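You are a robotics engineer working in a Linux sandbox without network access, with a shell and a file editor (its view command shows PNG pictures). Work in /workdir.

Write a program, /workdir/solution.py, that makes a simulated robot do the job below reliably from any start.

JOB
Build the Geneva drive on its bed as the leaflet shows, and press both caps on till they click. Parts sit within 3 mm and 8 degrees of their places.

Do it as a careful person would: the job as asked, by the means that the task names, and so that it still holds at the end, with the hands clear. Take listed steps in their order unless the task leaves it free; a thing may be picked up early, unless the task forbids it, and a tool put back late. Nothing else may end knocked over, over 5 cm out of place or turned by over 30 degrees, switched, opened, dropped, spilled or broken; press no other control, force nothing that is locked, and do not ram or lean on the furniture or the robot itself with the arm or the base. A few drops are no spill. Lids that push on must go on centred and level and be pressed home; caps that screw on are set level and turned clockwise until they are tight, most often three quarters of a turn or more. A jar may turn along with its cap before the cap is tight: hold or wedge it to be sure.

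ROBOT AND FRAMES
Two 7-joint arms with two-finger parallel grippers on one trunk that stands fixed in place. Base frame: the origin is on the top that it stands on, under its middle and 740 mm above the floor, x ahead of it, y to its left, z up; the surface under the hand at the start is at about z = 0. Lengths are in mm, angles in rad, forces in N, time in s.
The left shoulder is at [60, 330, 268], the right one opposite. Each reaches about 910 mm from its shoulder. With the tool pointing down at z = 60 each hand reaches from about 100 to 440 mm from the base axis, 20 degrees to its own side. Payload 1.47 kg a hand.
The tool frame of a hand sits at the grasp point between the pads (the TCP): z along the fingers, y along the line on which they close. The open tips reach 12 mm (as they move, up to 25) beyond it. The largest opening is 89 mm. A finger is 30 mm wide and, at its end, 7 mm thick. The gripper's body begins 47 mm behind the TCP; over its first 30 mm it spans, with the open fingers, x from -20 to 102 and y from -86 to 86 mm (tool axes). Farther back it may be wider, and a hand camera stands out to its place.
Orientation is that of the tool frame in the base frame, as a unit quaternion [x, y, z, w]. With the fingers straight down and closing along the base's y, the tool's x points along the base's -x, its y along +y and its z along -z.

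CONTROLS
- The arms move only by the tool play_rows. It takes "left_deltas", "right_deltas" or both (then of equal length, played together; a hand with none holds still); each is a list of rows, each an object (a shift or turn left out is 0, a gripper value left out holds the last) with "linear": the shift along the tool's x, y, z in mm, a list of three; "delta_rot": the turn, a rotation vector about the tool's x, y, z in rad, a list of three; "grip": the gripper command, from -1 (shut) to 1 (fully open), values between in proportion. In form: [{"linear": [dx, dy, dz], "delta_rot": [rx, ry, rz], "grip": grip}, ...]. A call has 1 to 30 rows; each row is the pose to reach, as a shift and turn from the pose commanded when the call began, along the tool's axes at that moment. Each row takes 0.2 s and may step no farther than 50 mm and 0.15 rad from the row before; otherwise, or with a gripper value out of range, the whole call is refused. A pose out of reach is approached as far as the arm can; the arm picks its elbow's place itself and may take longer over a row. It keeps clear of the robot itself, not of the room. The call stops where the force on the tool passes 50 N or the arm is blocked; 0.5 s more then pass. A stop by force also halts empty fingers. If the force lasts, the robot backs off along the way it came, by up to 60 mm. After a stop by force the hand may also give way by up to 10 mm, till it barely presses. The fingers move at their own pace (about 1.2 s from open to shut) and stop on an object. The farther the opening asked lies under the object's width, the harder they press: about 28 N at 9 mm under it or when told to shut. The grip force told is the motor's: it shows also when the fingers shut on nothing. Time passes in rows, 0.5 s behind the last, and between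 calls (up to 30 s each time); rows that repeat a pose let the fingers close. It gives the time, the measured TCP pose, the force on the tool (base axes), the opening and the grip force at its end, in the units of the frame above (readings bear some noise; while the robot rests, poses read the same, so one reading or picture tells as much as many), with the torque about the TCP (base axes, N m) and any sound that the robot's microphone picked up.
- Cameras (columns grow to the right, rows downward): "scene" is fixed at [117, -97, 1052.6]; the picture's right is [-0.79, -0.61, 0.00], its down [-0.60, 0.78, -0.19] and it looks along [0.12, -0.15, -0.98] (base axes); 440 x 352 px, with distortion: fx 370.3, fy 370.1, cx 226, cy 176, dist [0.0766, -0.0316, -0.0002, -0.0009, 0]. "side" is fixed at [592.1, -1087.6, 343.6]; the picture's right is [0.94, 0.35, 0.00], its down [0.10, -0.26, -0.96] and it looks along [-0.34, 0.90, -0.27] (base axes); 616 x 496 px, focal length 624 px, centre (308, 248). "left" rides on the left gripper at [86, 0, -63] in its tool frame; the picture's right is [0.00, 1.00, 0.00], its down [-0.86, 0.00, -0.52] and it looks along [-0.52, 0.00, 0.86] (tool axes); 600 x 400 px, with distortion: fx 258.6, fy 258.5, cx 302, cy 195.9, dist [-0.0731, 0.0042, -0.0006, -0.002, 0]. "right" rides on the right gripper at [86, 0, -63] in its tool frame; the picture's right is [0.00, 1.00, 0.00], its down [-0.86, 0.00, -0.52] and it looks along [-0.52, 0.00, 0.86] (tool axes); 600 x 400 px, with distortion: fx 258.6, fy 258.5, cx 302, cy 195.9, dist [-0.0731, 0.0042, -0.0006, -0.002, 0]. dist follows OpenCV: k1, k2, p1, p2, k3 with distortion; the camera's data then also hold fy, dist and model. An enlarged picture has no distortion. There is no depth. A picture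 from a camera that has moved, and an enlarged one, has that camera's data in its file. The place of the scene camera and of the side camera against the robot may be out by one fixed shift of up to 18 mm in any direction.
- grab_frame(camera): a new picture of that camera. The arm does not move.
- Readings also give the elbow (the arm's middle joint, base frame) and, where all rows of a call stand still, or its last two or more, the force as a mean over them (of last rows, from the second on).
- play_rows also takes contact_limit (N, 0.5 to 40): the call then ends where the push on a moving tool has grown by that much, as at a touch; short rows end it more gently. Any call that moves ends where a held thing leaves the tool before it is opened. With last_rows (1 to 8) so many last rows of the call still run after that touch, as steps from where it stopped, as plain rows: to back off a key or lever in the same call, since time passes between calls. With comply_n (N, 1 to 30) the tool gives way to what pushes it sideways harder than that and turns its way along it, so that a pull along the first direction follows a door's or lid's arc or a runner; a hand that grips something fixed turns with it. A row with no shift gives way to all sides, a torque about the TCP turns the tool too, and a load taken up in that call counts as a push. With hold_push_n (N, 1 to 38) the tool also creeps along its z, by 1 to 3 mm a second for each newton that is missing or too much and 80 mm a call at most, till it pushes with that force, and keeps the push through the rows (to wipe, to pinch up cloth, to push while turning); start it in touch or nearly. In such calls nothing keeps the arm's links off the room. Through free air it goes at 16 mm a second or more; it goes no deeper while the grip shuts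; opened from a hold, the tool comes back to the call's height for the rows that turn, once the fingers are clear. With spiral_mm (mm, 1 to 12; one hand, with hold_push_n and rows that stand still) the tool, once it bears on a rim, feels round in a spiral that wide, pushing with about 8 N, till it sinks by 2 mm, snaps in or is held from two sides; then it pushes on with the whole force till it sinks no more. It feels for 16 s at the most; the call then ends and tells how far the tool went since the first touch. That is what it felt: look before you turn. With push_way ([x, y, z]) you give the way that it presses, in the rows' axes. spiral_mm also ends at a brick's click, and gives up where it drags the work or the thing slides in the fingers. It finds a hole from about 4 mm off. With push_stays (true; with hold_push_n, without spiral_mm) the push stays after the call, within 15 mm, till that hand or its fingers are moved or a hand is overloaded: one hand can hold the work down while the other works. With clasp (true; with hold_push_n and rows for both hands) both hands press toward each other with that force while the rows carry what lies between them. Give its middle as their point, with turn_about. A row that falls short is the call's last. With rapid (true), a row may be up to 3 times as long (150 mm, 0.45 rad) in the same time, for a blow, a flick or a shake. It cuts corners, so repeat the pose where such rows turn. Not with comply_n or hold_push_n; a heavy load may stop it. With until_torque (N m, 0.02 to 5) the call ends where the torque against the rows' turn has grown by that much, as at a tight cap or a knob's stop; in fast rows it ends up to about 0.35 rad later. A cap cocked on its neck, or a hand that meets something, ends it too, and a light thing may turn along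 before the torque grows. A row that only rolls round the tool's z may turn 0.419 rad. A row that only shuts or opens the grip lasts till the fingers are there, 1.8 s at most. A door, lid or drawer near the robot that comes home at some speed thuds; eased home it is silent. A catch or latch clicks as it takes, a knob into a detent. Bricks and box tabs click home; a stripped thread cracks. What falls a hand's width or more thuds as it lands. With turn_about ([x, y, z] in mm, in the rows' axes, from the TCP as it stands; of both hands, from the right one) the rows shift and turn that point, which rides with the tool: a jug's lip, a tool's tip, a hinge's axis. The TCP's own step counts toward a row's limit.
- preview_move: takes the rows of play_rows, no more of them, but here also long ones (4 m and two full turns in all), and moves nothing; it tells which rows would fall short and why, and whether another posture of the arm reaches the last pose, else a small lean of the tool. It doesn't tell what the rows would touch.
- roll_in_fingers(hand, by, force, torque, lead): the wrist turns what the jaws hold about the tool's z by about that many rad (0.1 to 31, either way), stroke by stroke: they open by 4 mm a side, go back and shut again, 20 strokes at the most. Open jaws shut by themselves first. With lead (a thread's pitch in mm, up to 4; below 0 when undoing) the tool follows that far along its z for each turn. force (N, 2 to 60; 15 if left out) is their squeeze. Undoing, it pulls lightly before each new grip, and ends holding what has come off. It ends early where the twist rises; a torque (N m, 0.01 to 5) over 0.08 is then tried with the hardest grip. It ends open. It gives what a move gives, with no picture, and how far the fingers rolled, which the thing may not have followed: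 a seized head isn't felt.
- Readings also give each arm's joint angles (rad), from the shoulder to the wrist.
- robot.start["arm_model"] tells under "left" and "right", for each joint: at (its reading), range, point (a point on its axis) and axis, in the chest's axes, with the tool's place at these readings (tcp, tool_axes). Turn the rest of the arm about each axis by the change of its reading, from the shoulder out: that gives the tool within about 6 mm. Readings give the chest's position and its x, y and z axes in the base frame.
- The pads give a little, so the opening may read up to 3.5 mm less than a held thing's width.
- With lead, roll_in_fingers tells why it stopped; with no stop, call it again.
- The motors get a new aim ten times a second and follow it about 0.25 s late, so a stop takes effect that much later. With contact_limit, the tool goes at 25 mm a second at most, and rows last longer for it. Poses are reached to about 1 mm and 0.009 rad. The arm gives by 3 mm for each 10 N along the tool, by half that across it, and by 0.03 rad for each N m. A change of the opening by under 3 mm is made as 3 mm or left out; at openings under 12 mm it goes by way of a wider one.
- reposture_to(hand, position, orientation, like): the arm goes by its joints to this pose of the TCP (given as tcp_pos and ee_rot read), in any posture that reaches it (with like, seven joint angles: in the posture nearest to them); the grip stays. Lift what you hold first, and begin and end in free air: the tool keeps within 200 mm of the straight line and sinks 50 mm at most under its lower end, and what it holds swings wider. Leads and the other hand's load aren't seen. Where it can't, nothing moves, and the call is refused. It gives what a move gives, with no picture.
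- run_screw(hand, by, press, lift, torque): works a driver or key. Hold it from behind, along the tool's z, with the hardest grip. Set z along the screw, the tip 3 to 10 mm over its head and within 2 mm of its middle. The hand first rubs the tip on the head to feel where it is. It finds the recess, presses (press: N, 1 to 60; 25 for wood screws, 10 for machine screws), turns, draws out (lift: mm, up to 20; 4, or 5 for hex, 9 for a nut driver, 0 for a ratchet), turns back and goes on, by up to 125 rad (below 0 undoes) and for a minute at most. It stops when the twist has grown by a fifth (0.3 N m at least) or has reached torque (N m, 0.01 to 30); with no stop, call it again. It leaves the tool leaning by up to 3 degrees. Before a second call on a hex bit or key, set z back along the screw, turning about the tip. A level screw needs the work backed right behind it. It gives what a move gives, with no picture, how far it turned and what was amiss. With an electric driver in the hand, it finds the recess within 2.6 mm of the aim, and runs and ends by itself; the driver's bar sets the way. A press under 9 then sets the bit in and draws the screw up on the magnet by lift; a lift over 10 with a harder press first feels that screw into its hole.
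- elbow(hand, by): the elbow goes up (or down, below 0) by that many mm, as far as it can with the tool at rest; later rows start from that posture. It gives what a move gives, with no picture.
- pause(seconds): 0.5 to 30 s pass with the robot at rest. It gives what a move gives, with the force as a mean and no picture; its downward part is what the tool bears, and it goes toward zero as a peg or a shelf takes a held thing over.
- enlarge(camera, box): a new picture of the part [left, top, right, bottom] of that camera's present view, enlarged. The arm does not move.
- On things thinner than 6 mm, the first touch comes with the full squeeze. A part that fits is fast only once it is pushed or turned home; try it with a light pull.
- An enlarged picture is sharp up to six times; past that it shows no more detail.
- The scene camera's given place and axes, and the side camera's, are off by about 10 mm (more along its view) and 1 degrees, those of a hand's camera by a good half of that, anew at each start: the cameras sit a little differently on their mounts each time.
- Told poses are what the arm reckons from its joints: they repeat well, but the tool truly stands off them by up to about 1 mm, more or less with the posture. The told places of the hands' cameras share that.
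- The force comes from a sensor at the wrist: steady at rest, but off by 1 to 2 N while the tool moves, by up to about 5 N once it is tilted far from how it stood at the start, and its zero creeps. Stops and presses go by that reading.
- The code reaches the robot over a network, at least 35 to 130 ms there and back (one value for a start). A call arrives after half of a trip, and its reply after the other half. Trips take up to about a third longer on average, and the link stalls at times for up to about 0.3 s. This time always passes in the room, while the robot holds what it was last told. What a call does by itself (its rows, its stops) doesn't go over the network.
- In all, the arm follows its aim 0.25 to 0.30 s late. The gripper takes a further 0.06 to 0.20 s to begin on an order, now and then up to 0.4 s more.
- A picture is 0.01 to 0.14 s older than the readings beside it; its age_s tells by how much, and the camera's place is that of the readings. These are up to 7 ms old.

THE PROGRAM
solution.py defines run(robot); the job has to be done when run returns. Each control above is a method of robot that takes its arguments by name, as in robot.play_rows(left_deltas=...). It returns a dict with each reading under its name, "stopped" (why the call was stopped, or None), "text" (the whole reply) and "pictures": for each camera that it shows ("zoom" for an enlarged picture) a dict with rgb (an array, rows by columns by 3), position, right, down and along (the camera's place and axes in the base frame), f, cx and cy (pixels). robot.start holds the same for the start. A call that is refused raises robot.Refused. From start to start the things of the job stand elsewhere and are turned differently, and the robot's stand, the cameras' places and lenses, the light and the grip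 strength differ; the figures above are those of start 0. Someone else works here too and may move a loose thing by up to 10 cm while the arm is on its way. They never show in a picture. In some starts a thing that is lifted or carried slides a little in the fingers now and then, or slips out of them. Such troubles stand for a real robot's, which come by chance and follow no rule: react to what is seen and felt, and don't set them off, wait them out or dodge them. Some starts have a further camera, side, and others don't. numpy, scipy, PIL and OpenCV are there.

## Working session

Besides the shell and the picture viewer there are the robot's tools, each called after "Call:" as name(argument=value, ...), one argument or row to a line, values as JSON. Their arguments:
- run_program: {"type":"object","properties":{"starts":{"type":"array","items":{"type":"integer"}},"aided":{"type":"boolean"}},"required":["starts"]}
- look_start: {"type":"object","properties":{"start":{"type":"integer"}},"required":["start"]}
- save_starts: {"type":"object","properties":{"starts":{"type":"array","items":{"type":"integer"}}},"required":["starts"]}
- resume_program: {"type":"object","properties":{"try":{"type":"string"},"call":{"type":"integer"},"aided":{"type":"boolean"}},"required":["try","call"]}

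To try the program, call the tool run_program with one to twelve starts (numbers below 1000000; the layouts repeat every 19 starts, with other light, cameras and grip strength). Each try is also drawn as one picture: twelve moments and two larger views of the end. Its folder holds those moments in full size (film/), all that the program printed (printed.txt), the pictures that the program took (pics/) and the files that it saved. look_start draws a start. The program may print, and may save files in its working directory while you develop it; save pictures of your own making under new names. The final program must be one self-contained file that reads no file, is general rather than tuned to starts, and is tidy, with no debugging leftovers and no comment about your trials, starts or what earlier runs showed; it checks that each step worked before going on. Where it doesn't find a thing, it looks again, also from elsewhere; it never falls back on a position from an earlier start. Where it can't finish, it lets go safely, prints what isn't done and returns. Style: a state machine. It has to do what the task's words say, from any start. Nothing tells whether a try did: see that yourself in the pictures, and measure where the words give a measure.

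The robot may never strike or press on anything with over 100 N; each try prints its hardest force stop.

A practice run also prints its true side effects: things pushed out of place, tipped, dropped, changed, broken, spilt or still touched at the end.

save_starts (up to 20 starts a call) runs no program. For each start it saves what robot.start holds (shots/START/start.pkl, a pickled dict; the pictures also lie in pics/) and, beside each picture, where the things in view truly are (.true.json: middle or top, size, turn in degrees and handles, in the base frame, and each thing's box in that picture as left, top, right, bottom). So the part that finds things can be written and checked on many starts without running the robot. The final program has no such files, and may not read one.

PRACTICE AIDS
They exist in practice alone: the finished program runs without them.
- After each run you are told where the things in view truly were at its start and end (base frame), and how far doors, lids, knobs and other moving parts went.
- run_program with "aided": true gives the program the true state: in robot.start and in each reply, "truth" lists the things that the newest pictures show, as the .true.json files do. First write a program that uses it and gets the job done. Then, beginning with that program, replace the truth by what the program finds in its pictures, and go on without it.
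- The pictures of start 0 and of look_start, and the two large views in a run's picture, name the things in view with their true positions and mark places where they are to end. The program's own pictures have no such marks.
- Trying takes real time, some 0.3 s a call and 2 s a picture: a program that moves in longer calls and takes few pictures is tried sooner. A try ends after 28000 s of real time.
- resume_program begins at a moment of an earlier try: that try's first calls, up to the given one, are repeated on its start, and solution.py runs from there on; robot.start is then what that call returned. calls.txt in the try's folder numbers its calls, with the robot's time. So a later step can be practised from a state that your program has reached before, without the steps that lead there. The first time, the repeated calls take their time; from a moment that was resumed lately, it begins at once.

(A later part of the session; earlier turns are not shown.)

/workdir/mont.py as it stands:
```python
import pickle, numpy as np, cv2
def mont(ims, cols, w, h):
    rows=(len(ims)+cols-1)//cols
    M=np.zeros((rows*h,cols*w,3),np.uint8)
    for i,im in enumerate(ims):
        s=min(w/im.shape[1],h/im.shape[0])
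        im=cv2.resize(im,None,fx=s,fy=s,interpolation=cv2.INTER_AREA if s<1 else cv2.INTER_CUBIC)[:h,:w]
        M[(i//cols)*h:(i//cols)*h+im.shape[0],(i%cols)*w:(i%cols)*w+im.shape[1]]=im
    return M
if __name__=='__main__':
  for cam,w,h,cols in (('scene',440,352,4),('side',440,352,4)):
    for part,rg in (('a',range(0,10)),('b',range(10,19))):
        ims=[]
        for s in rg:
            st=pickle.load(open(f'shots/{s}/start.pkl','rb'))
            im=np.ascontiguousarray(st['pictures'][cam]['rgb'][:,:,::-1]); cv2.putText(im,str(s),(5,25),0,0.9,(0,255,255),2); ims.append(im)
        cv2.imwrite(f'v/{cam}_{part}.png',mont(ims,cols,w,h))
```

View /workdir/v/scene_a.png

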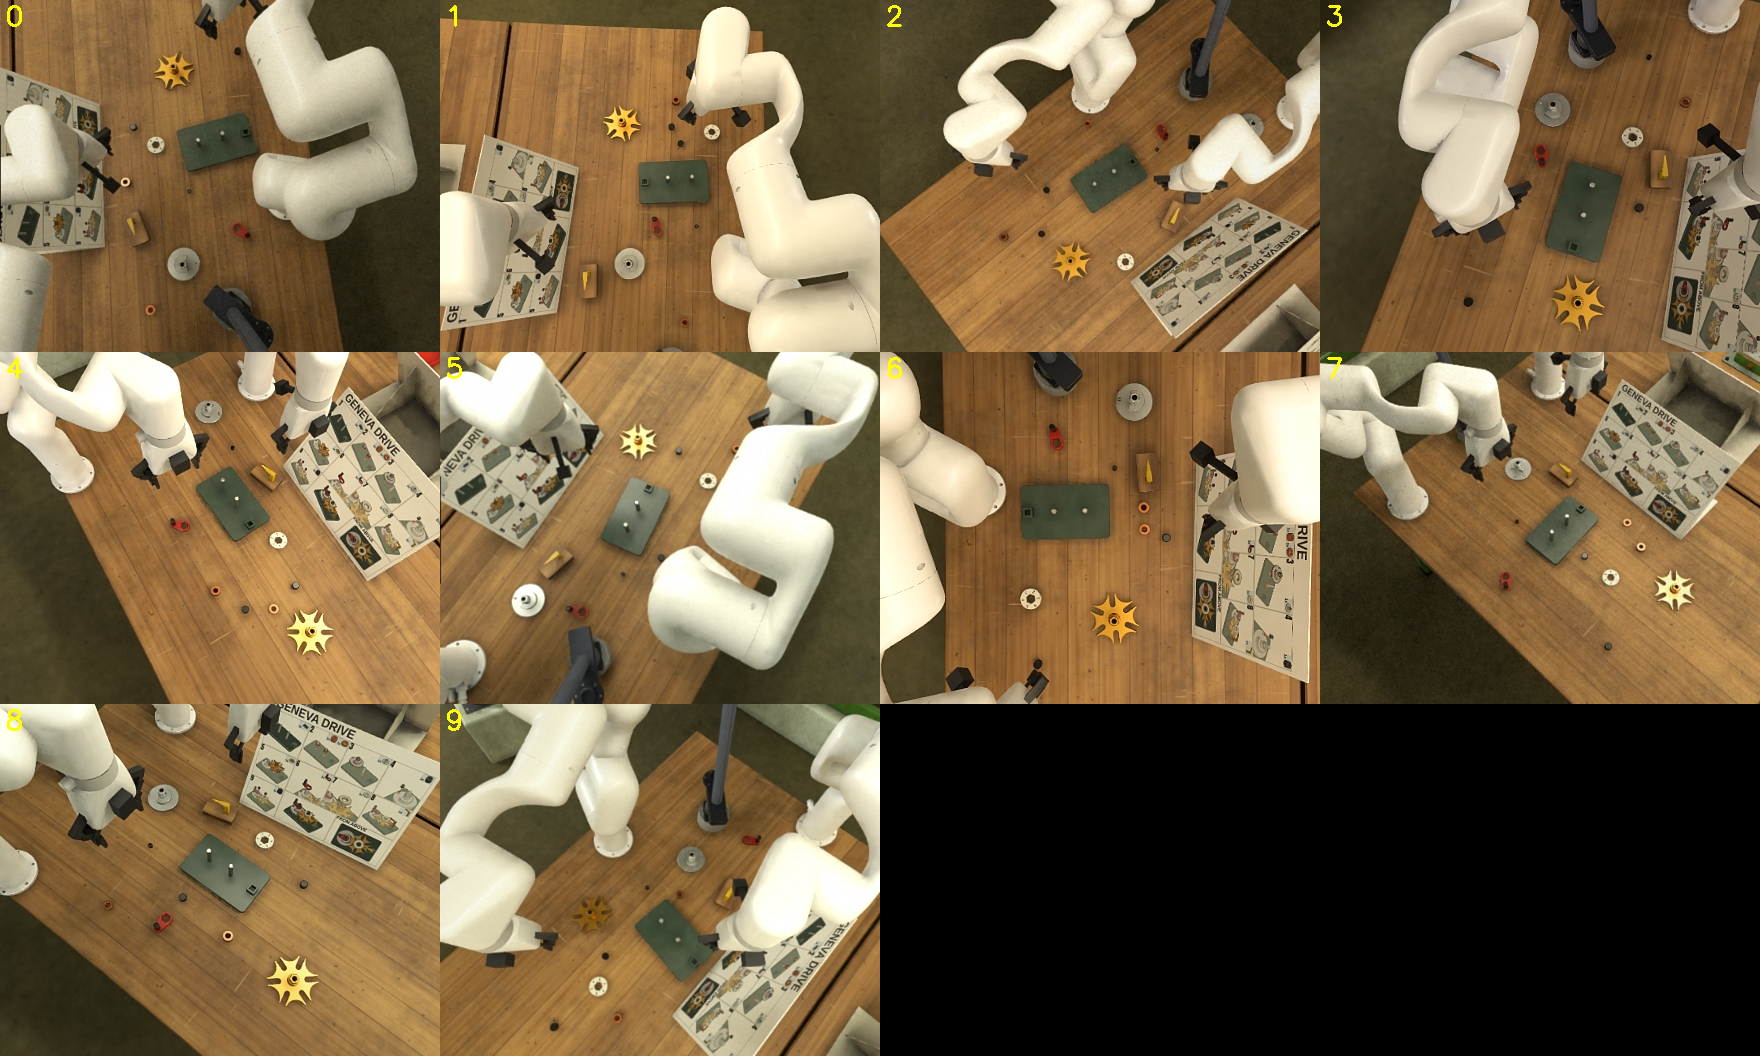

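View /workdir/v/scene_b.png

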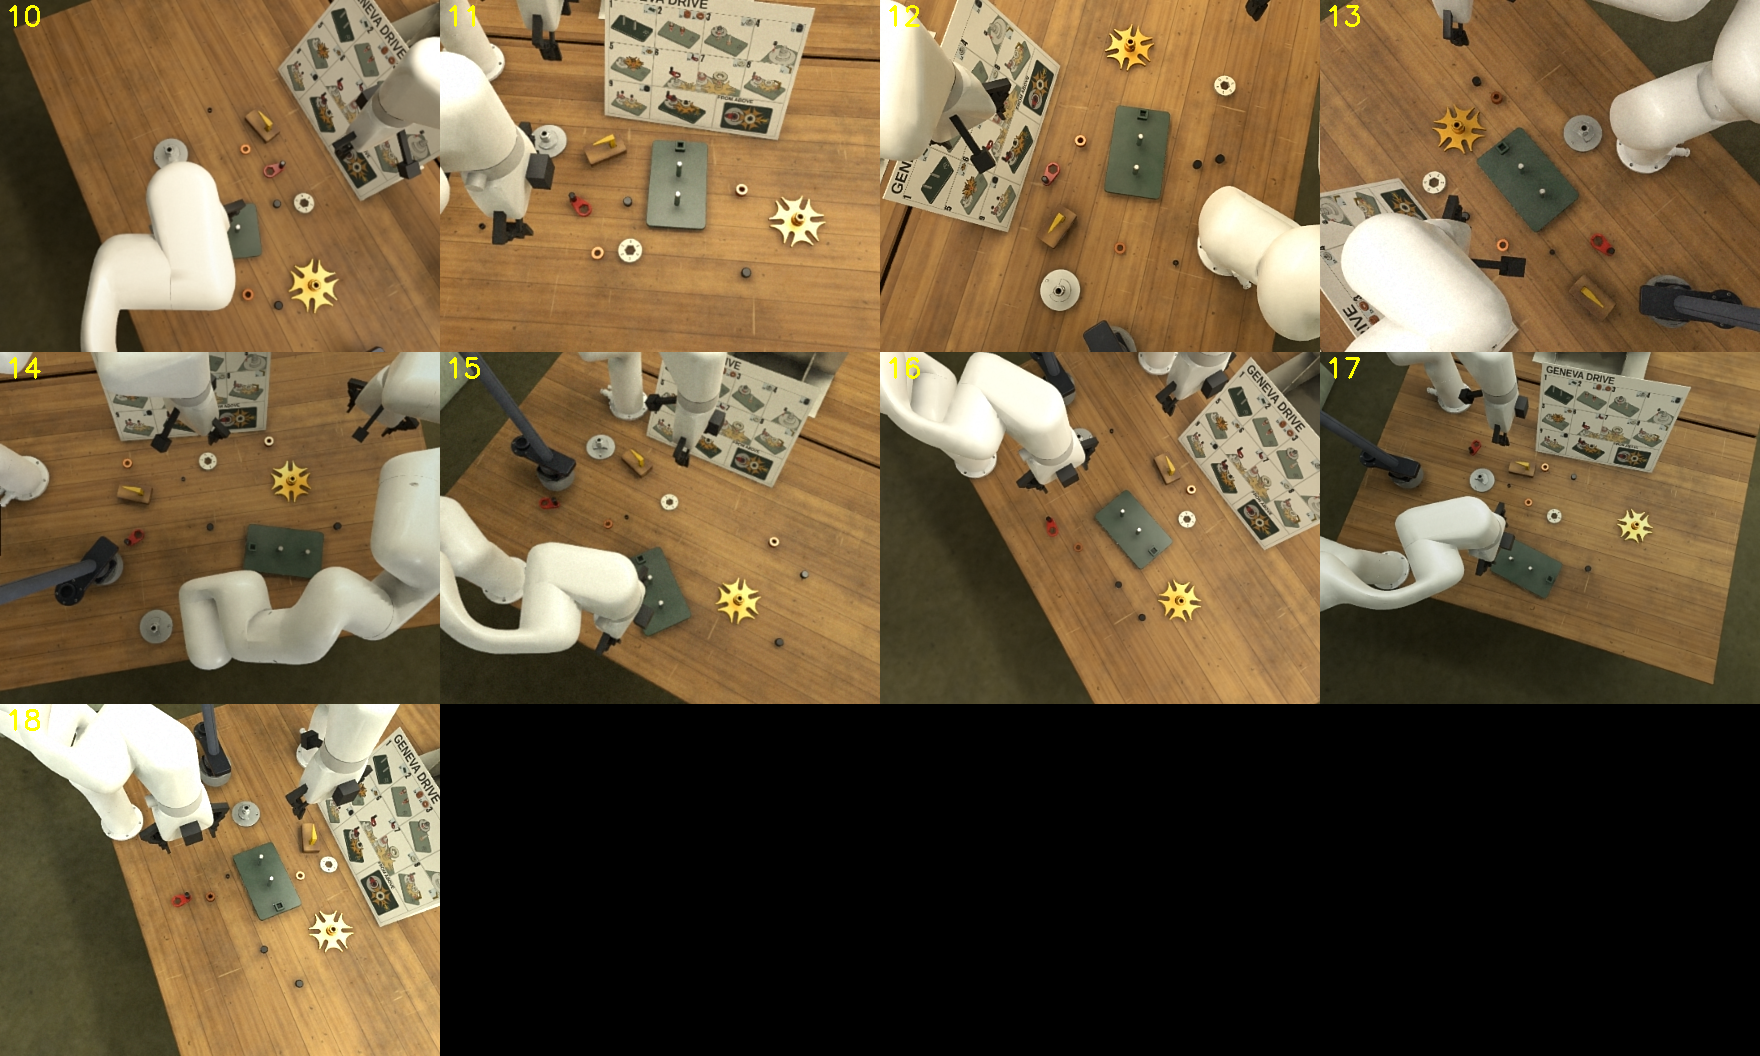

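```bash
cd /workdir; ls -R runs/002_start0 | head -60; cat runs/002_start0/calls.txt; python3 -c "
import cv2,glob
from mont import mont
fs=sorted(glob.glob('runs/002_start0/pics/*zoom*.png')); print(fs)
cv2.imwrite('v/z.png',mont([cv2.imread(f) for f in fs],3,616,496))"
```

```text
runs/002_start0:
calls.txt
film
film.png
pics
printed.txt
solution.py

runs/002_start0/film:
00_0s.png
01_0s.png
02_0s.png
03_0s.png
04_0s.png
05_0s.png
06_1s.png
07_1s.png
08_1s.png
09_1s.png
10_1s.png
11_1s.png

runs/002_start0/pics:
000_left.json
000_left.png
000_right.json
000_right.png
000_scene.json
000_scene.png
000_side.json
000_side.png
001_zoom.json
001_zoom.png
002_zoom.json
002_zoom.png
003_zoom.json
003_zoom.png
004_zoom.json
004_zoom.png
005_zoom.json
005_zoom.png
006_zoom.json
006_zoom.png
007_zoom.json
007_zoom.png
008_zoom.json
008_zoom.png
009_zoom.json
009_zoom.png
010_zoom.json
010_zoom.png
011_zoom.json
011_zoom.png
1 0.1 s enlarge
2 0.1 s enlarge
3 0.1 s enlarge
4 0.2 s enlarge
5 0.2 s enlarge
6 0.3 s enlarge
7 0.3 s enlarge
8 0.4 s enlarge
9 0.4 s enlarge
10 0.5 s enlarge
11 0.5 s enlarge
['runs/002_start0/pics/001_zoom.png', 'runs/002_start0/pics/002_zoom.png', 'runs/002_start0/pics/003_zoom.png', 'runs/002_start0/pics/004_zoom.png', 'runs/002_start0/pics/005_zoom.png', 'runs/002_start0/pics/006_zoom.png', 'runs/002_start0/pics/007_zoom.png', 'runs/002_start0/pics/008_zoom.png', 'runs/002_start0/pics/009_zoom.png', 'runs/002_start0/pics/010_zoom.png', 'runs/002_start0/pics/011_zoom.png']
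```

View /workdir/v/z.png

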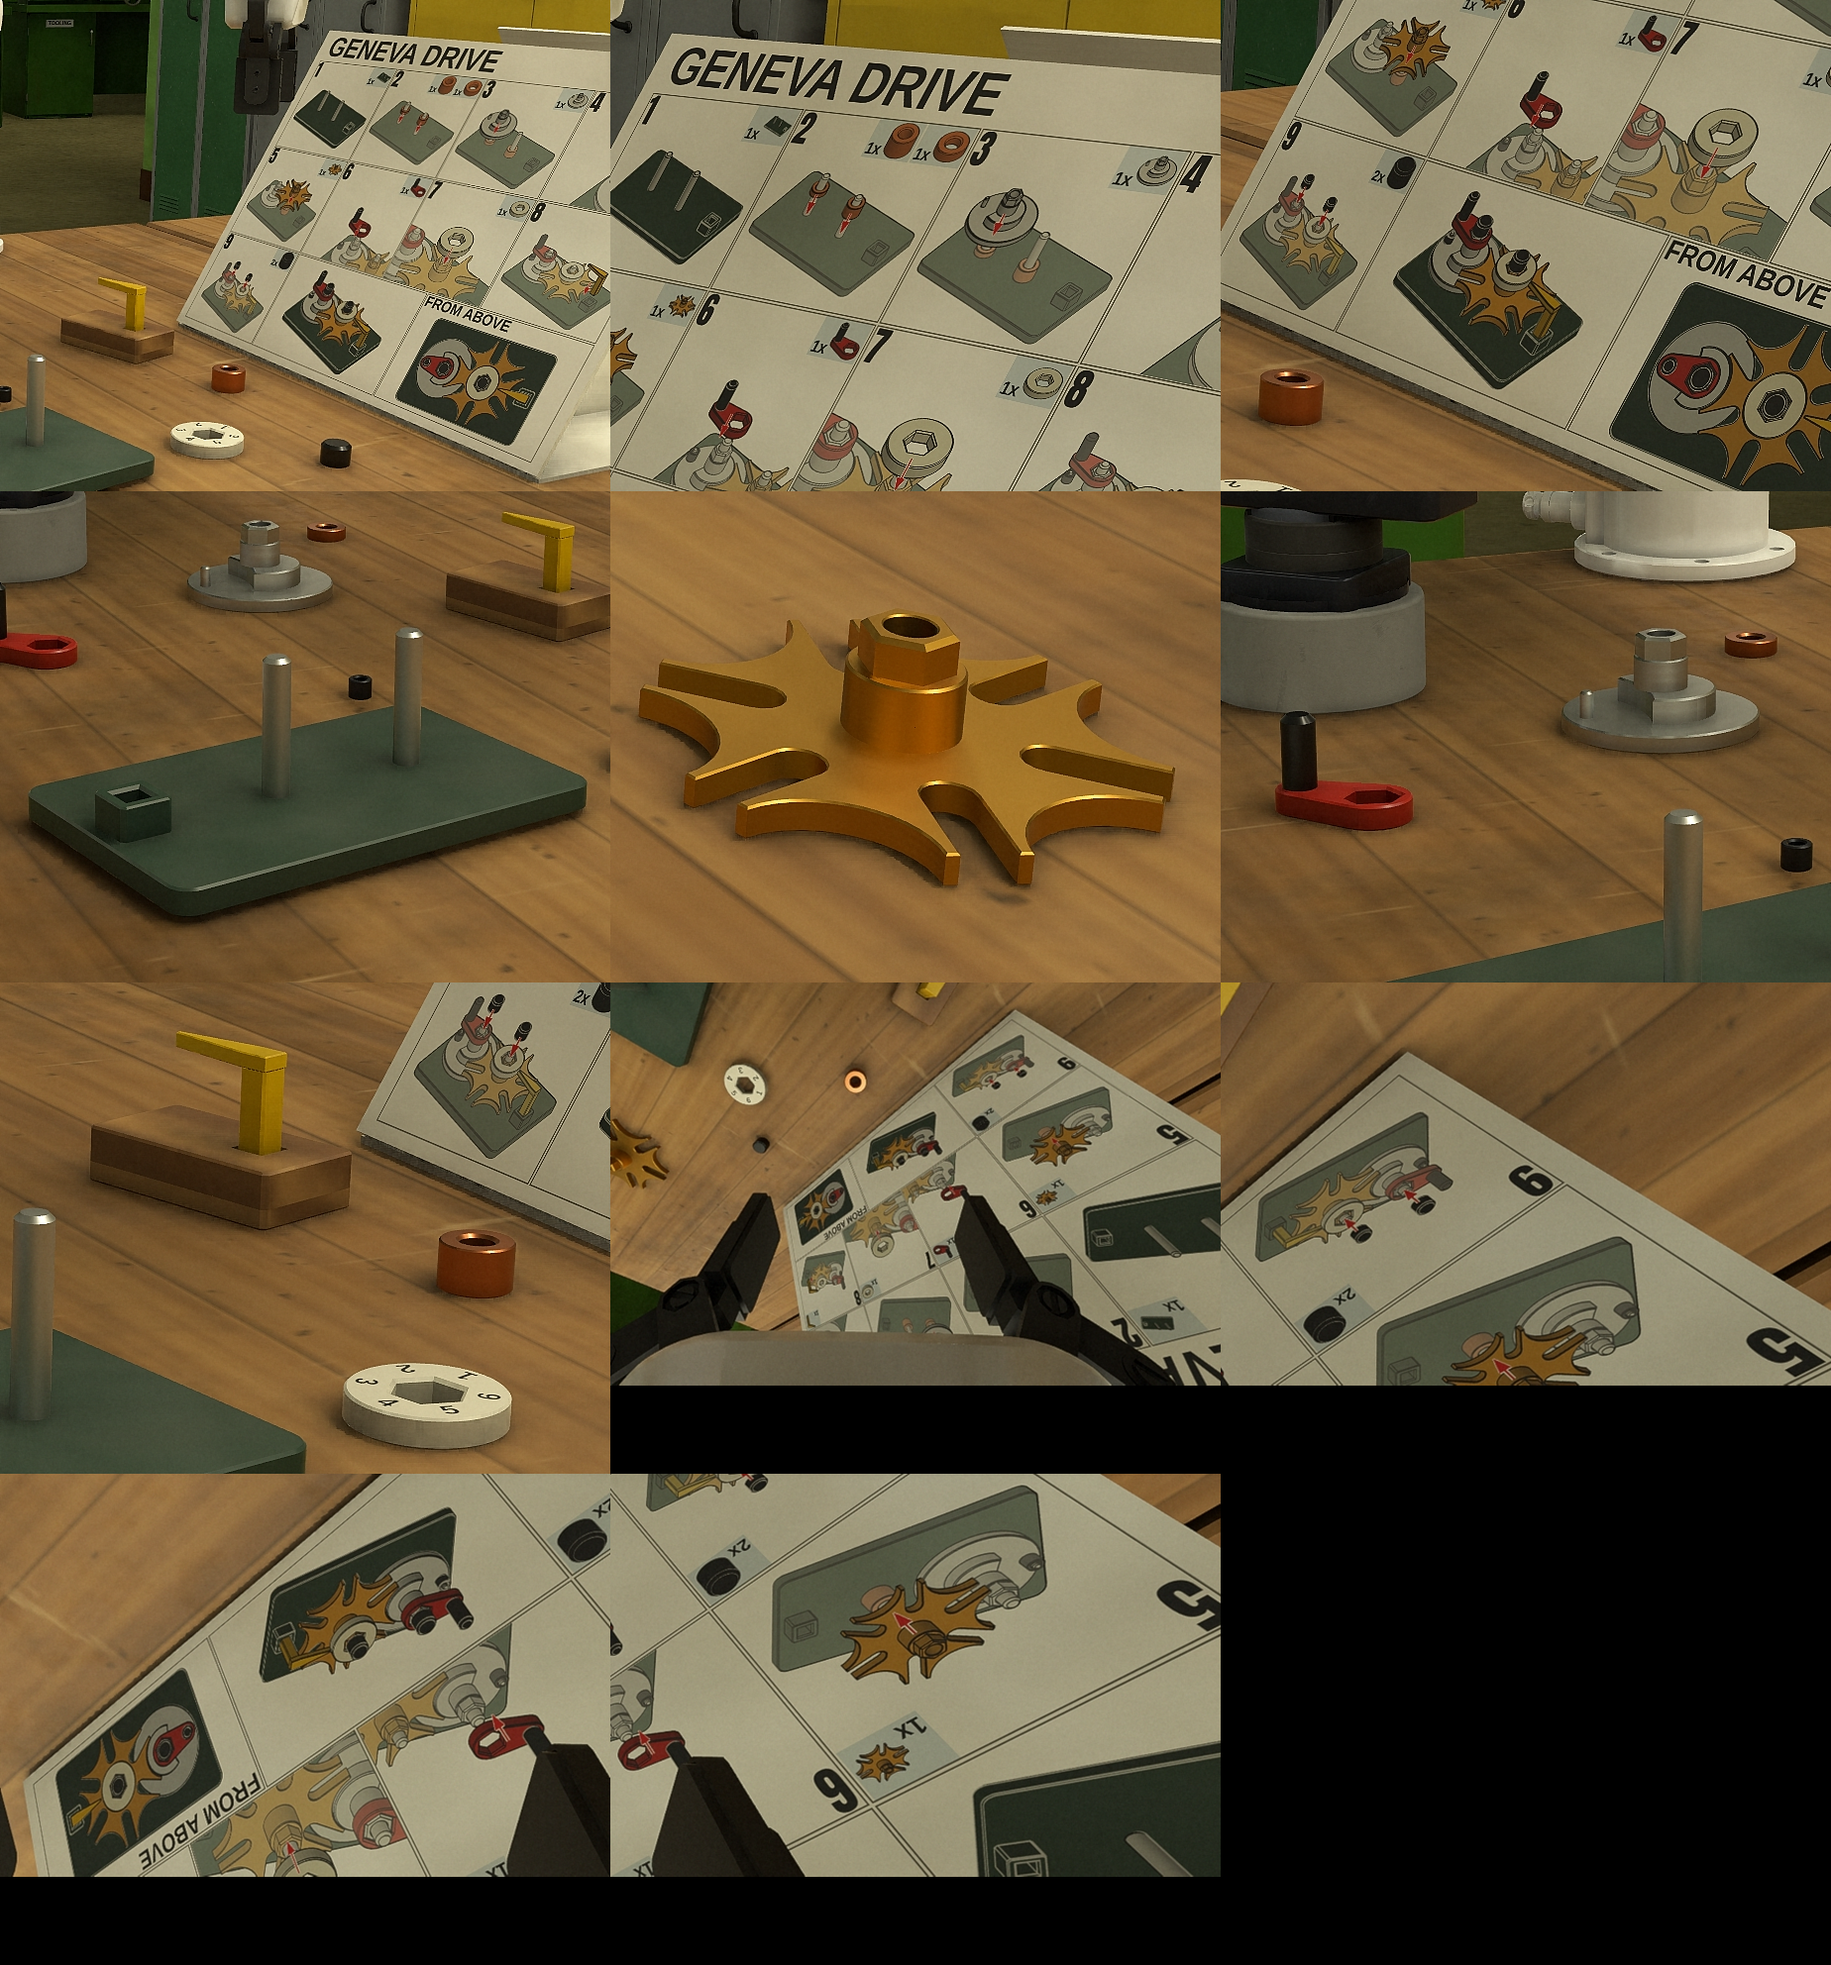

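View /workdir/v/side_a.png

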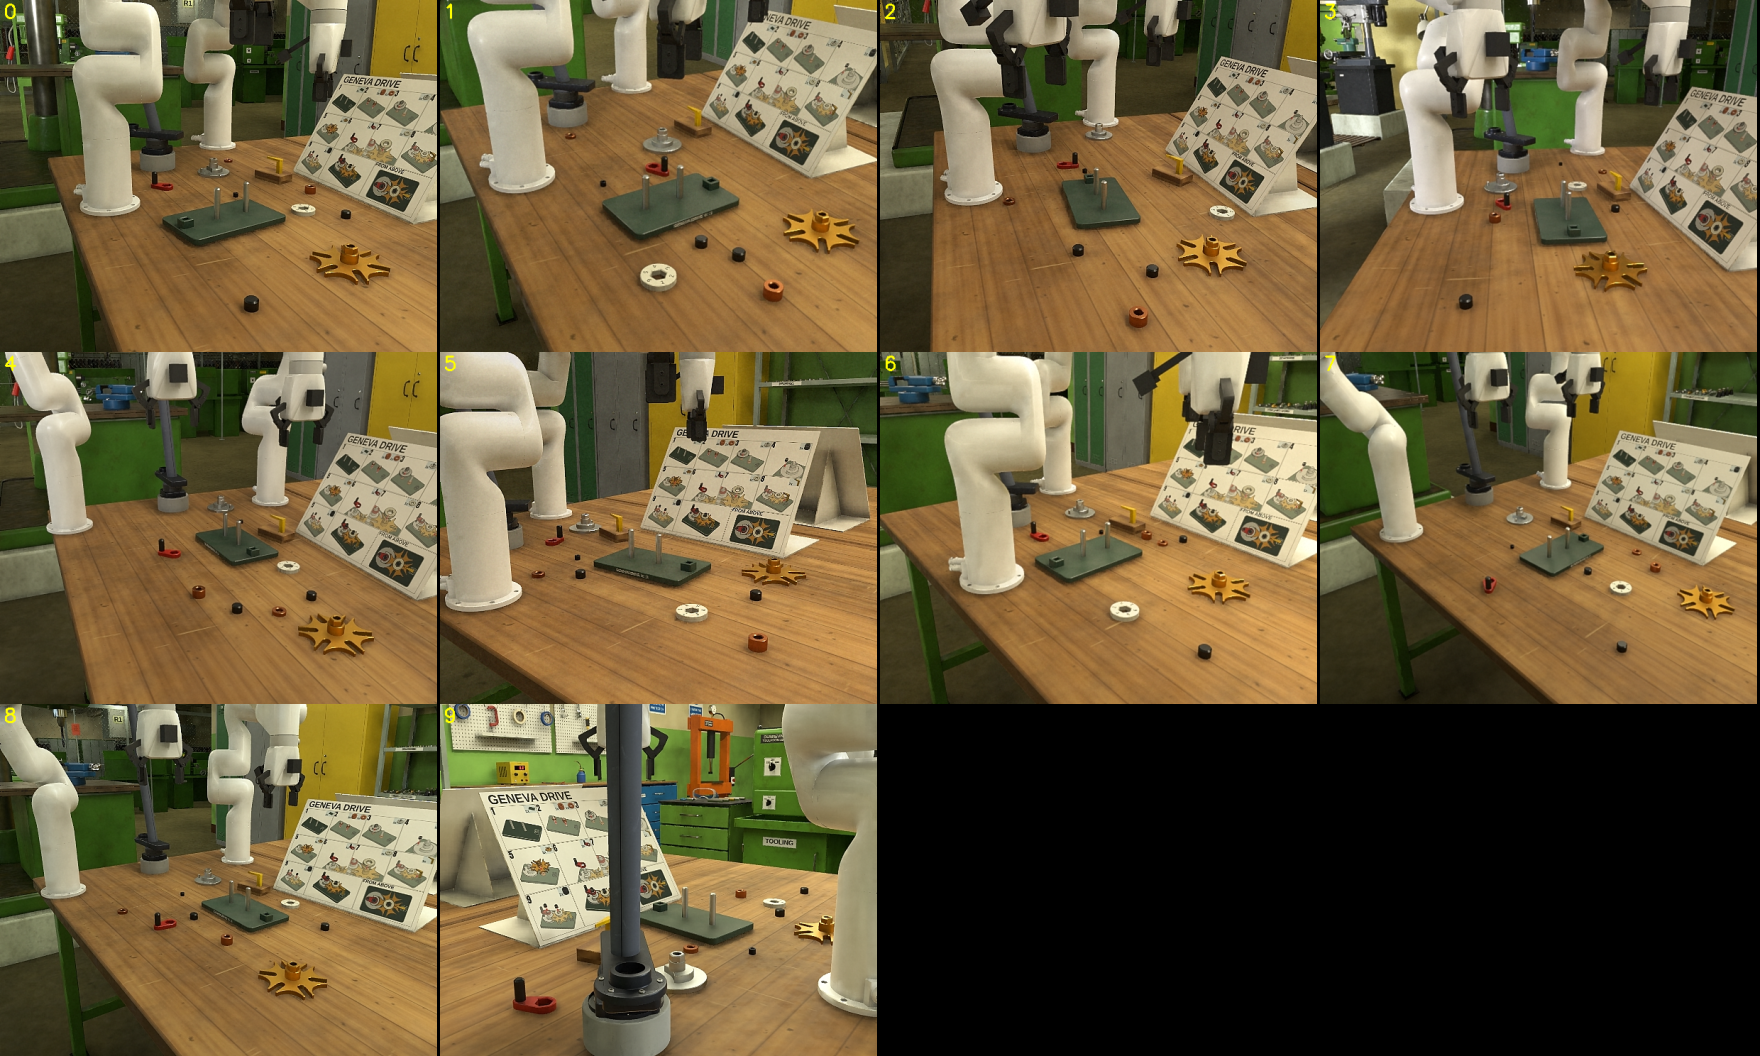

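```bash
cd /workdir; cat > solution.py <<'E'
import numpy as np, pickle
def run(robot):
    T={t['name']:t for t in robot.start['truth']}
    L=T['leaflet']; p=robot.start['pictures']['side']
    a=np.radians(L['yaw']); ex=np.array([np.cos(a),np.sin(a),0]); ey=np.array([-np.sin(a),np.cos(a),0]); c=np.array(L['centre'])
    for j in range(3):
        for i in range(4):
            t=(0.74,0.47,0.19)[j]
            P=c+ex*(i-1.5)*100+ey*(t-0.5)*150-ey*20+np.array([0,0,(t-0.5)*250])
            d=P-p['position']; u=p['cx']+p['f']*d@p['right']/(d@p['along']); v=p['cy']+p['f']*d@p['down']/(d@p['along'])
            robot.enlarge(camera='side',box=[int(u-51),int(v-41),int(u+51),int(v+41)])
E
```

```text
(no output)
```

Call:
run_program(
  starts=[5],
  aided=true,
)

```text
start 5: the program ran to its end; ended at 1 s after 12 calls; force stops 0; side effects: none; picture: runs/003_start5/film.png
truly, at the start (base frame, mm): drive bed middle [355.0, -192.0, 38.0], turned -38.0 degrees; short collar middle [132.0, -224.0, 4.0], turned 40.0 degrees; tall collar middle [491.0, -535.0, 9.0], turned -8.0 degrees; crank wheel middle [185.0, 142.0, 22.0], turned 68.0 degrees; pin roller middle [196.0, -121.0, 5.0], turned 161.0 degrees; star wheel middle [590.0, -249.0, 17.0], turned 139.0 degrees; crank handle middle [125.0, 17.0, 20.0], turned 62.0 degrees; index dial middle [413.0, -425.0, 5.0], turned 171.0 degrees; dial pointer middle [271.0, 53.0, 34.0], turned -59.0 degrees; post cap middle [216.0, -236.0, 8.0], turned 35.0 degrees; post cap middle [529.0, -363.0, 8.0], turned 3.0 degrees; leaflet middle [551.0, 66.0, 133.0], turned -43.0 degrees; pointer block middle [271.0, 55.0, 11.0], turned -59.0 degrees
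truly, at the end (base frame, mm): drive bed middle [355.0, -192.0, 38.0], turned -38.0 degrees; short collar middle [132.0, -224.0, 4.0], turned 40.0 degrees; tall collar middle [491.0, -535.0, 9.0], turned -8.0 degrees; crank wheel middle [185.0, 142.0, 22.0], turned 68.0 degrees; pin roller middle [196.0, -121.0, 5.0], turned 161.0 degrees; star wheel middle [590.0, -249.0, 17.0], turned 139.0 degrees; crank handle middle [125.0, 17.0, 20.0], turned 62.0 degrees; index dial middle [413.0, -425.0, 5.0], turned 171.0 degrees; dial pointer middle [271.0, 53.0, 34.0], turned -59.0 degrees; post cap middle [216.0, -236.0, 8.0], turned 35.0 degrees; post cap middle [529.0, -363.0, 8.0], turned 3.0 degrees; leaflet middle [551.0, 66.0, 133.0], turned -43.0 degrees; pointer block middle [271.0, 55.0, 11.0], turned -59.0 degrees
```

```bash
cd /workdir; python3 -c "
import cv2,glob
from mont import mont
fs=sorted(glob.glob('runs/003_start5/pics/*zoom*.png')); print(fs)
cv2.imwrite('v/z.png',mont([cv2.imread(f) for f in fs],3,616,496))"
```

```text
['runs/003_start5/pics/001_zoom.png', 'runs/003_start5/pics/002_zoom.png', 'runs/003_start5/pics/003_zoom.png', 'runs/003_start5/pics/004_zoom.png', 'runs/003_start5/pics/005_zoom.png', 'runs/003_start5/pics/006_zoom.png', 'runs/003_start5/pics/007_zoom.png', 'runs/003_start5/pics/008_zoom.png', 'runs/003_start5/pics/009_zoom.png', 'runs/003_start5/pics/010_zoom.png', 'runs/003_start5/pics/011_zoom.png', 'runs/003_start5/pics/012_zoom.png']
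```

View /workdir/v/z.png

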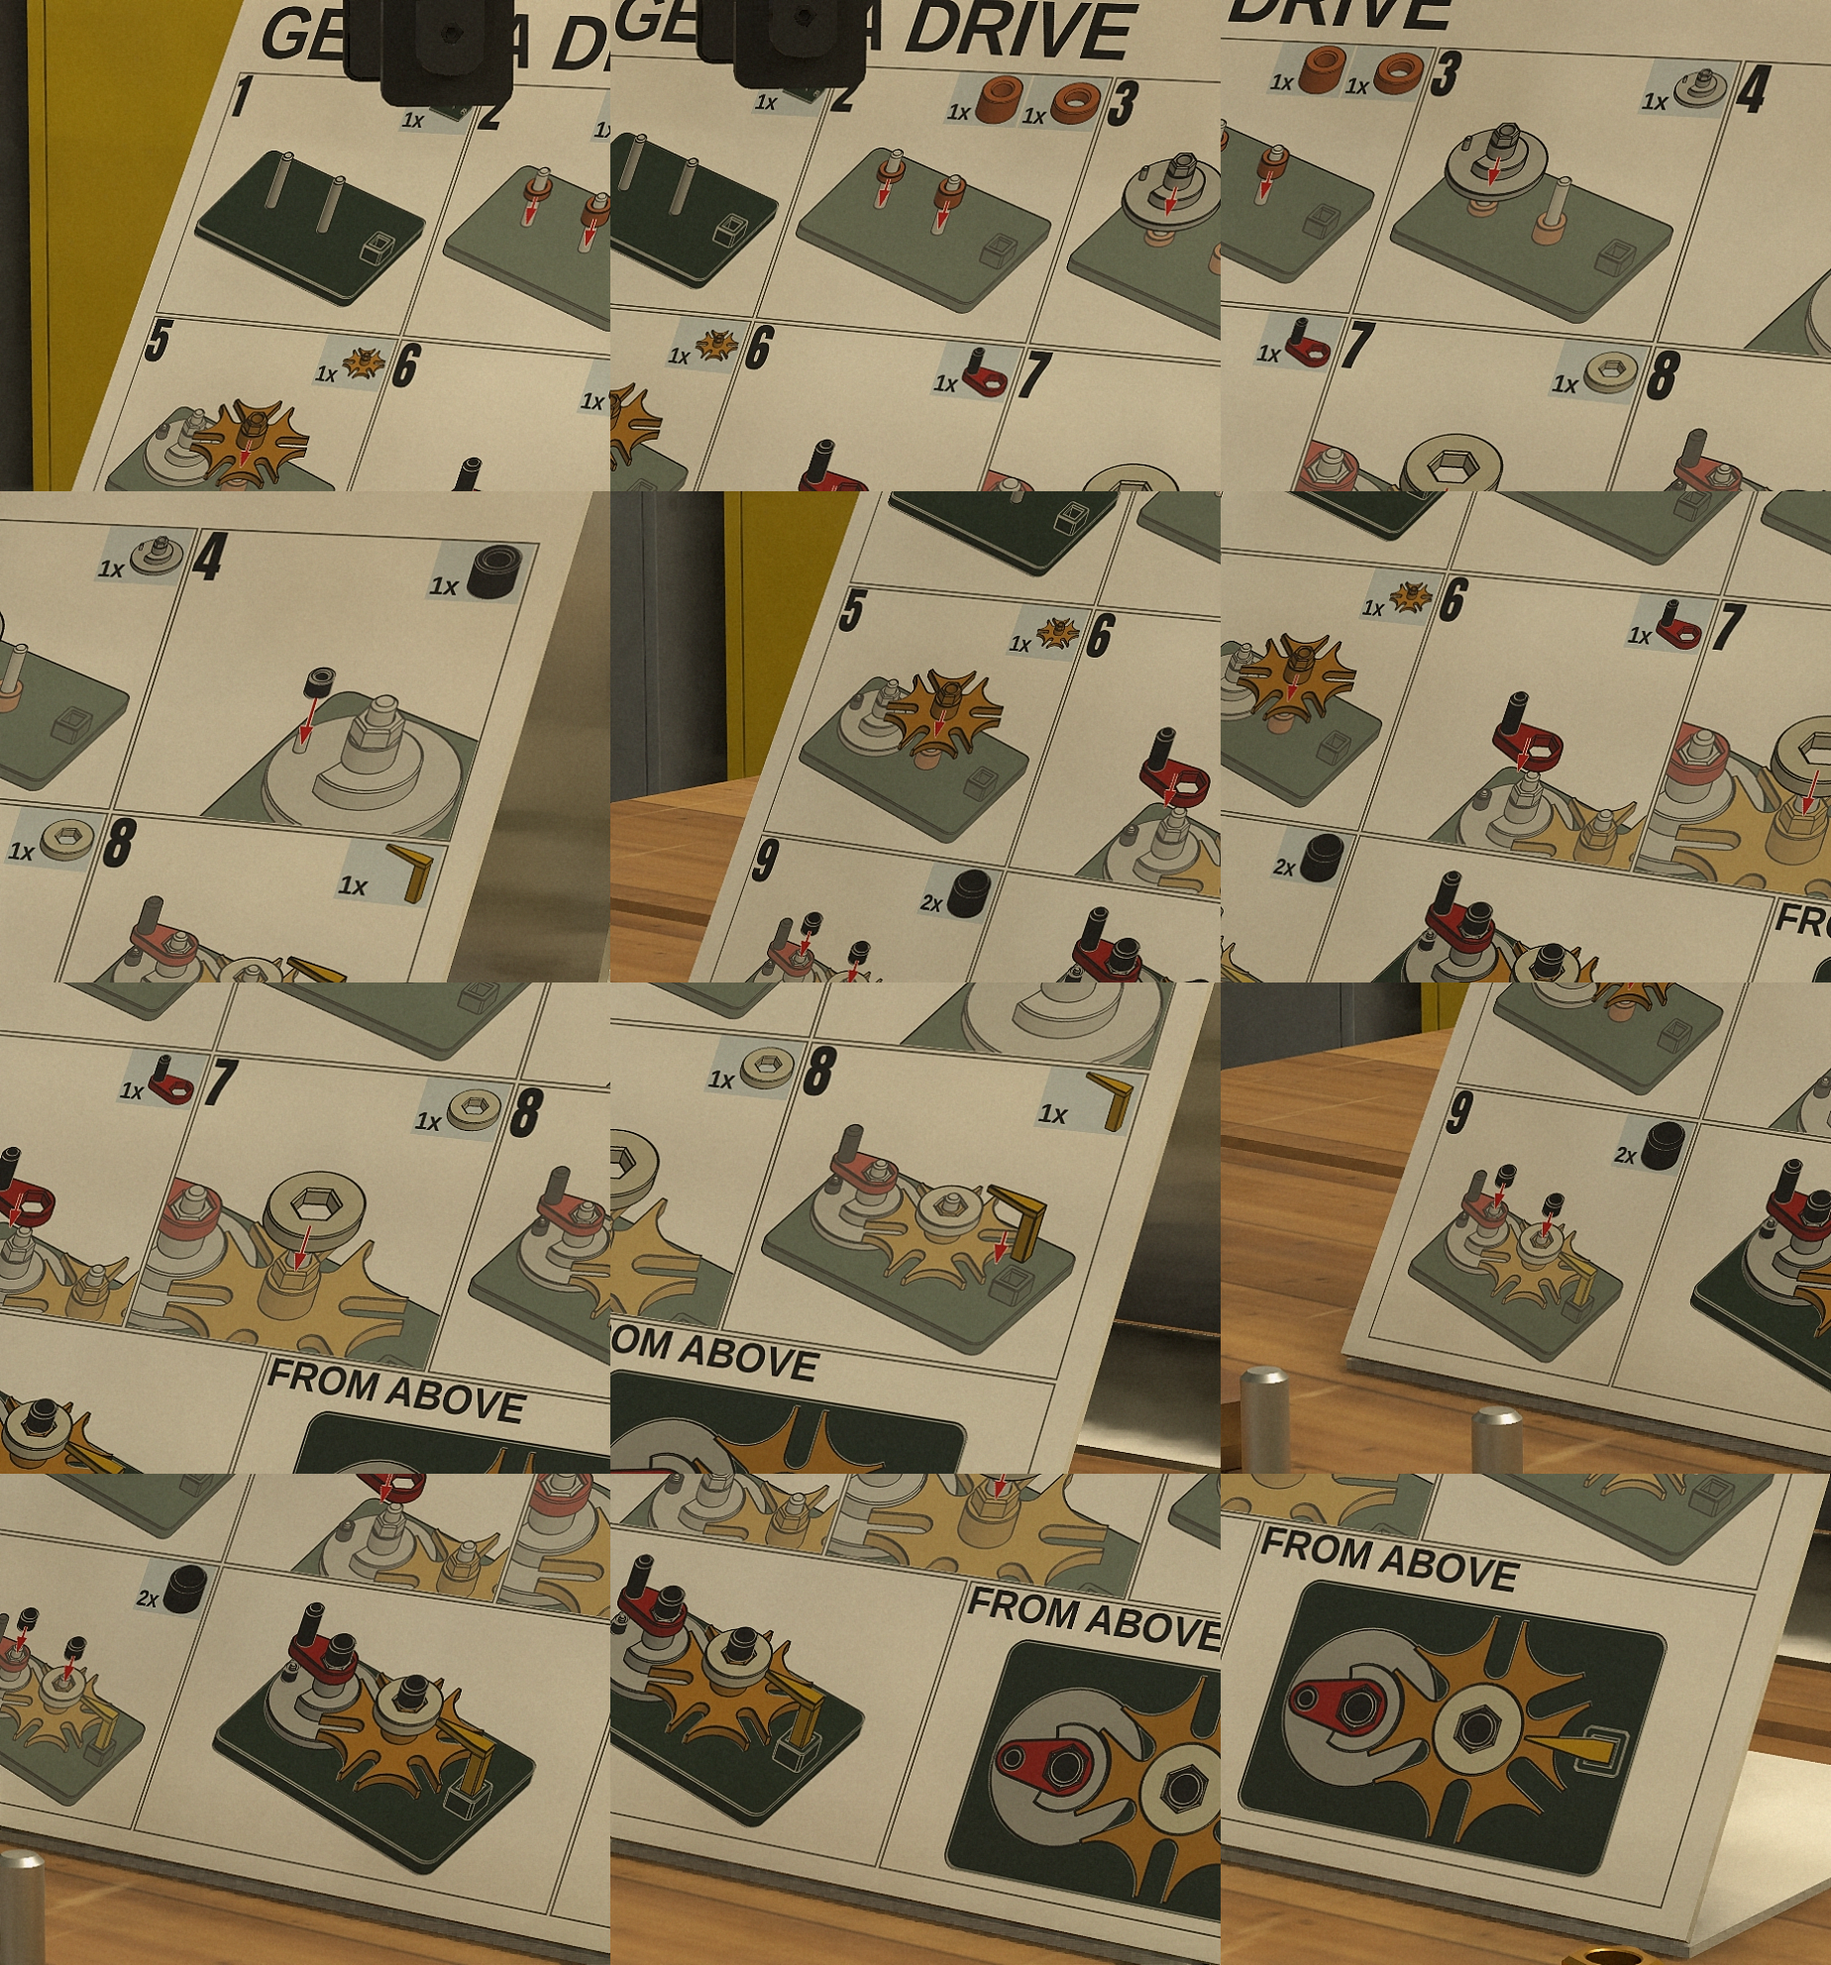

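```bash
cd /workdir; cat > solution.py <<'E'
import numpy as np, time
def show(r):
    print(r['text']); print({k:type(v).__name__ for k,v in r.items()}, list(r.get('pictures',{})), time.time()-T0); print('-----')
def run(robot):
    global T0; T0=time.time()
    show(robot.preview_move(right_deltas=[{'linear':[100,100,100],'delta_rot':[0,0,1.0]}]))
    show(robot.preview_move(right_deltas=[{'linear':[-500,100,100],'delta_rot':[0,0,1.0]}]))
    show(robot.preview_move(right_deltas=[{'linear':[350,100,300],'delta_rot':[0,0,0]}]))
    show(robot.preview_move(right_deltas=[{'linear':[0,0,0],'delta_rot':[0,0,1.5]},{'linear':[0,0,0],'delta_rot':[0,0,3.0]}]))
    show(robot.preview_move(right_deltas=[{'linear':[0,0,0],'delta_rot':[0,0,-1.5]},{'linear':[0,0,0],'delta_rot':[0,0,-3.0]}]))
    show(robot.preview_move(right_deltas=[{'linear':[400,480,0]},{'linear':[400,480,300]}]))
    show(robot.play_rows(right_deltas=[{'linear':[0,20*i,5*i]} for i in range(1,6)]))
    show(robot.play_rows(right_deltas=[{'linear':[0,0,0],'grip':-1}]))
    show(robot.pause(seconds=0.5))
    show(robot.grab_frame(camera='right'))
    show(robot.elbow(hand='right',by=50))
    show(robot.reposture_to(hand='right',position=[400,-300,300],orientation=[0,1,0,0]))
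    show(robot.reposture_to(hand='right',position=[400,-300,300],orientation=[0,1,0,0],like=[0,0,0,1.5,0,1.5,3.0]))
    show(robot.play_rows(right_deltas=[{'linear':[0,0,0],'grip':0}]))
    show(robot.enlarge(camera='right',box=[250,250,350,350]))
    show(robot.enlarge(camera='right',box=[200.5,250.2,400.7,350.1]))
    show(robot.enlarge(camera='right',box=[290,290,310,310]))
    show(robot.enlarge(camera='right',box=[0,0,600,400]))
    show(robot.enlarge(camera='right',box=[0,0,150,100]))
E
```

```text
(no output)
```

Call:
run_program(
  starts=[0],
)

```text
start 0: the program ran to its end; ended at 12 s after 19 calls; force stops 0; side effects: none; picture: runs/004_start0/film.png
truly, at the start (base frame, mm): drive bed middle [322.0, -333.0, 38.0], turned -125.0 degrees; short collar middle [166.0, 140.0, 4.0], turned 165.0 degrees; tall collar middle [447.0, -77.0, 9.0], turned -101.0 degrees; crank wheel middle [173.0, -5.0, 22.0], turned -137.0 degrees; pin roller middle [291.0, -170.0, 5.0], turned 36.0 degrees; star wheel middle [564.0, -427.0, 17.0], turned -37.0 degrees; crank handle middle [103.0, -174.0, 20.0], turned -180.0 degrees; index dial middle [454.0, -214.0, 5.0], turned 61.0 degrees; dial pointer middle [339.0, 2.0, 33.0], turned -29.0 degrees; post cap middle [541.0, -214.0, 8.0], turned -89.0 degrees; post cap middle [454.0, -599.0, 8.0], turned -78.0 degrees; leaflet middle [588.0, 12.0, 133.0], turned -46.0 degrees; pointer block middle [337.0, 3.0, 11.0], turned -29.0 degrees
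truly, at the end (base frame, mm): drive bed middle [322.0, -333.0, 38.0], turned -125.0 degrees; short collar middle [166.0, 140.0, 4.0], turned 165.0 degrees; tall collar middle [447.0, -77.0, 9.0], turned -101.0 degrees; crank wheel middle [173.0, -5.0, 22.0], turned -137.0 degrees; pin roller middle [291.0, -170.0, 5.0], turned 36.0 degrees; star wheel middle [564.0, -427.0, 17.0], turned -37.0 degrees; crank handle middle [103.0, -174.0, 20.0], turned -180.0 degrees; index dial middle [454.0, -214.0, 5.0], turned 61.0 degrees; dial pointer middle [339.0, 2.0, 33.0], turned -29.0 degrees; post cap middle [541.0, -214.0, 8.0], turned -89.0 degrees; post cap middle [454.0, -599.0, 8.0], turned -78.0 degrees; leaflet middle [588.0, 12.0, 133.0], turned -46.0 degrees; pointer block middle [337.0, 3.0, 11.0], turned -29.0 degrees
235326290130615
-----
clock: 12.2
left_tcp_pos: [458.6, -61.6, 232.0]
left_ee_rot: [0.0, 1.0, 0.0, 0.0]
left_ft_force: [0.0, 0.0, 0.1]
left_mean force: [0.05, -0.01, 0.06]
left_ft_torque: [-0.01, 0.0, 0.0]
left_opening: 88.8
left_grip_force: 0.1
left_joint angles: [0.675, 0.298, 0.119, 1.651, -0.037, 1.194, -2.34]
left_elbow: [162.0, 239.9, 533.1]
right_tcp_pos: [399.6, -300.3, 299.9]
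right_ee_rot: [0.001, 1.0, 0.0, 0.0]
right_ft_force: [-0.2, 0.1, -0.1]
right_mean force: [-0.14, 0.04, -0.03]
right_ft_torque: [-0.01, -0.03, 0.0]
right_opening: 44.5
right_grip_force: 0.1
right_joint angles: [-0.665, -0.588, 0.581, 2.271, 0.314, 1.388, 2.922]
right_elbow: [-20.9, -229.9, 535.9]
right joints allow a turn about the tool's z of: [1.047, -6.283]
chest position: [-0.1, -0.0, 268.0]
chest axes: [[1.0, 0.0, 0.0], [0.0, 1.0, 0.0], [0.0, 0.0, 1.0]]
{'stopped': 'NoneType', 'text': 'str', 'clock': 'float', 'left_tcp_pos': 'list', 'left_ee_rot': 'list', 'left_ft_force': 'list', 'left_mean force': 'list', 'left_ft_torque': 'list', 'left_opening': 'float', 'left_grip_force': 'float', 'left_joint angles': 'list', 'left_elbow': 'list', 'right_tcp_pos': 'list', 'right_ee_rot': 'list', 'right_ft_force': 'list', 'right_mean force': 'list', 'right_ft_torque': 'list', 'right_opening': 'float', 'right_grip_force': 'float', 'right_joint angles': 'list', 'right_elbow': 'list', "right joints allow a turn about the tool's z of": 'list', 'chest position': 'list', 'chest axes': 'list', 'pictures': 'dict'} [] 8.27379560470581
-----
3.77 times; it has an f, cx and cy of its own
{'stopped': 'NoneType', 'text': 'str', '3.77 times; it has an f, cx and cy of its own': 'str', 'pictures': 'dict'} ['zoom'] 8.825685501098633
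-----
2.88 times; it has an f, cx and cy of its own
{'stopped': 'NoneType', 'text': 'str', '2.88 times; it has an f, cx and cy of its own': 'str', 'pictures': 'dict'} ['zoom'] 9.183298826217651
-----
12.46 times; it has an f, cx and cy of its own
{'stopped': 'NoneType', 'text': 'str', '12.46 times; it has an f, cx and cy of its own': 'str', 'pictures': 'dict'} ['zoom'] 9.531078577041626
-----
0.81 times; it has an f, cx and cy of its own
{'stopped': 'NoneType', 'text': 'str', '0.81 times; it has an f, cx and cy of its own': 'str', 'pictures': 'dict'} ['zoom'] 9.877816915512085
-----
2.95 times; it has an f, cx and cy of its own
{'stopped': 'NoneType', 'text': 'str', '2.95 times; it has an f, cx and cy of its own': 'str', 'pictures': 'dict'} ['zoom'] 10.198197841644287
-----
```

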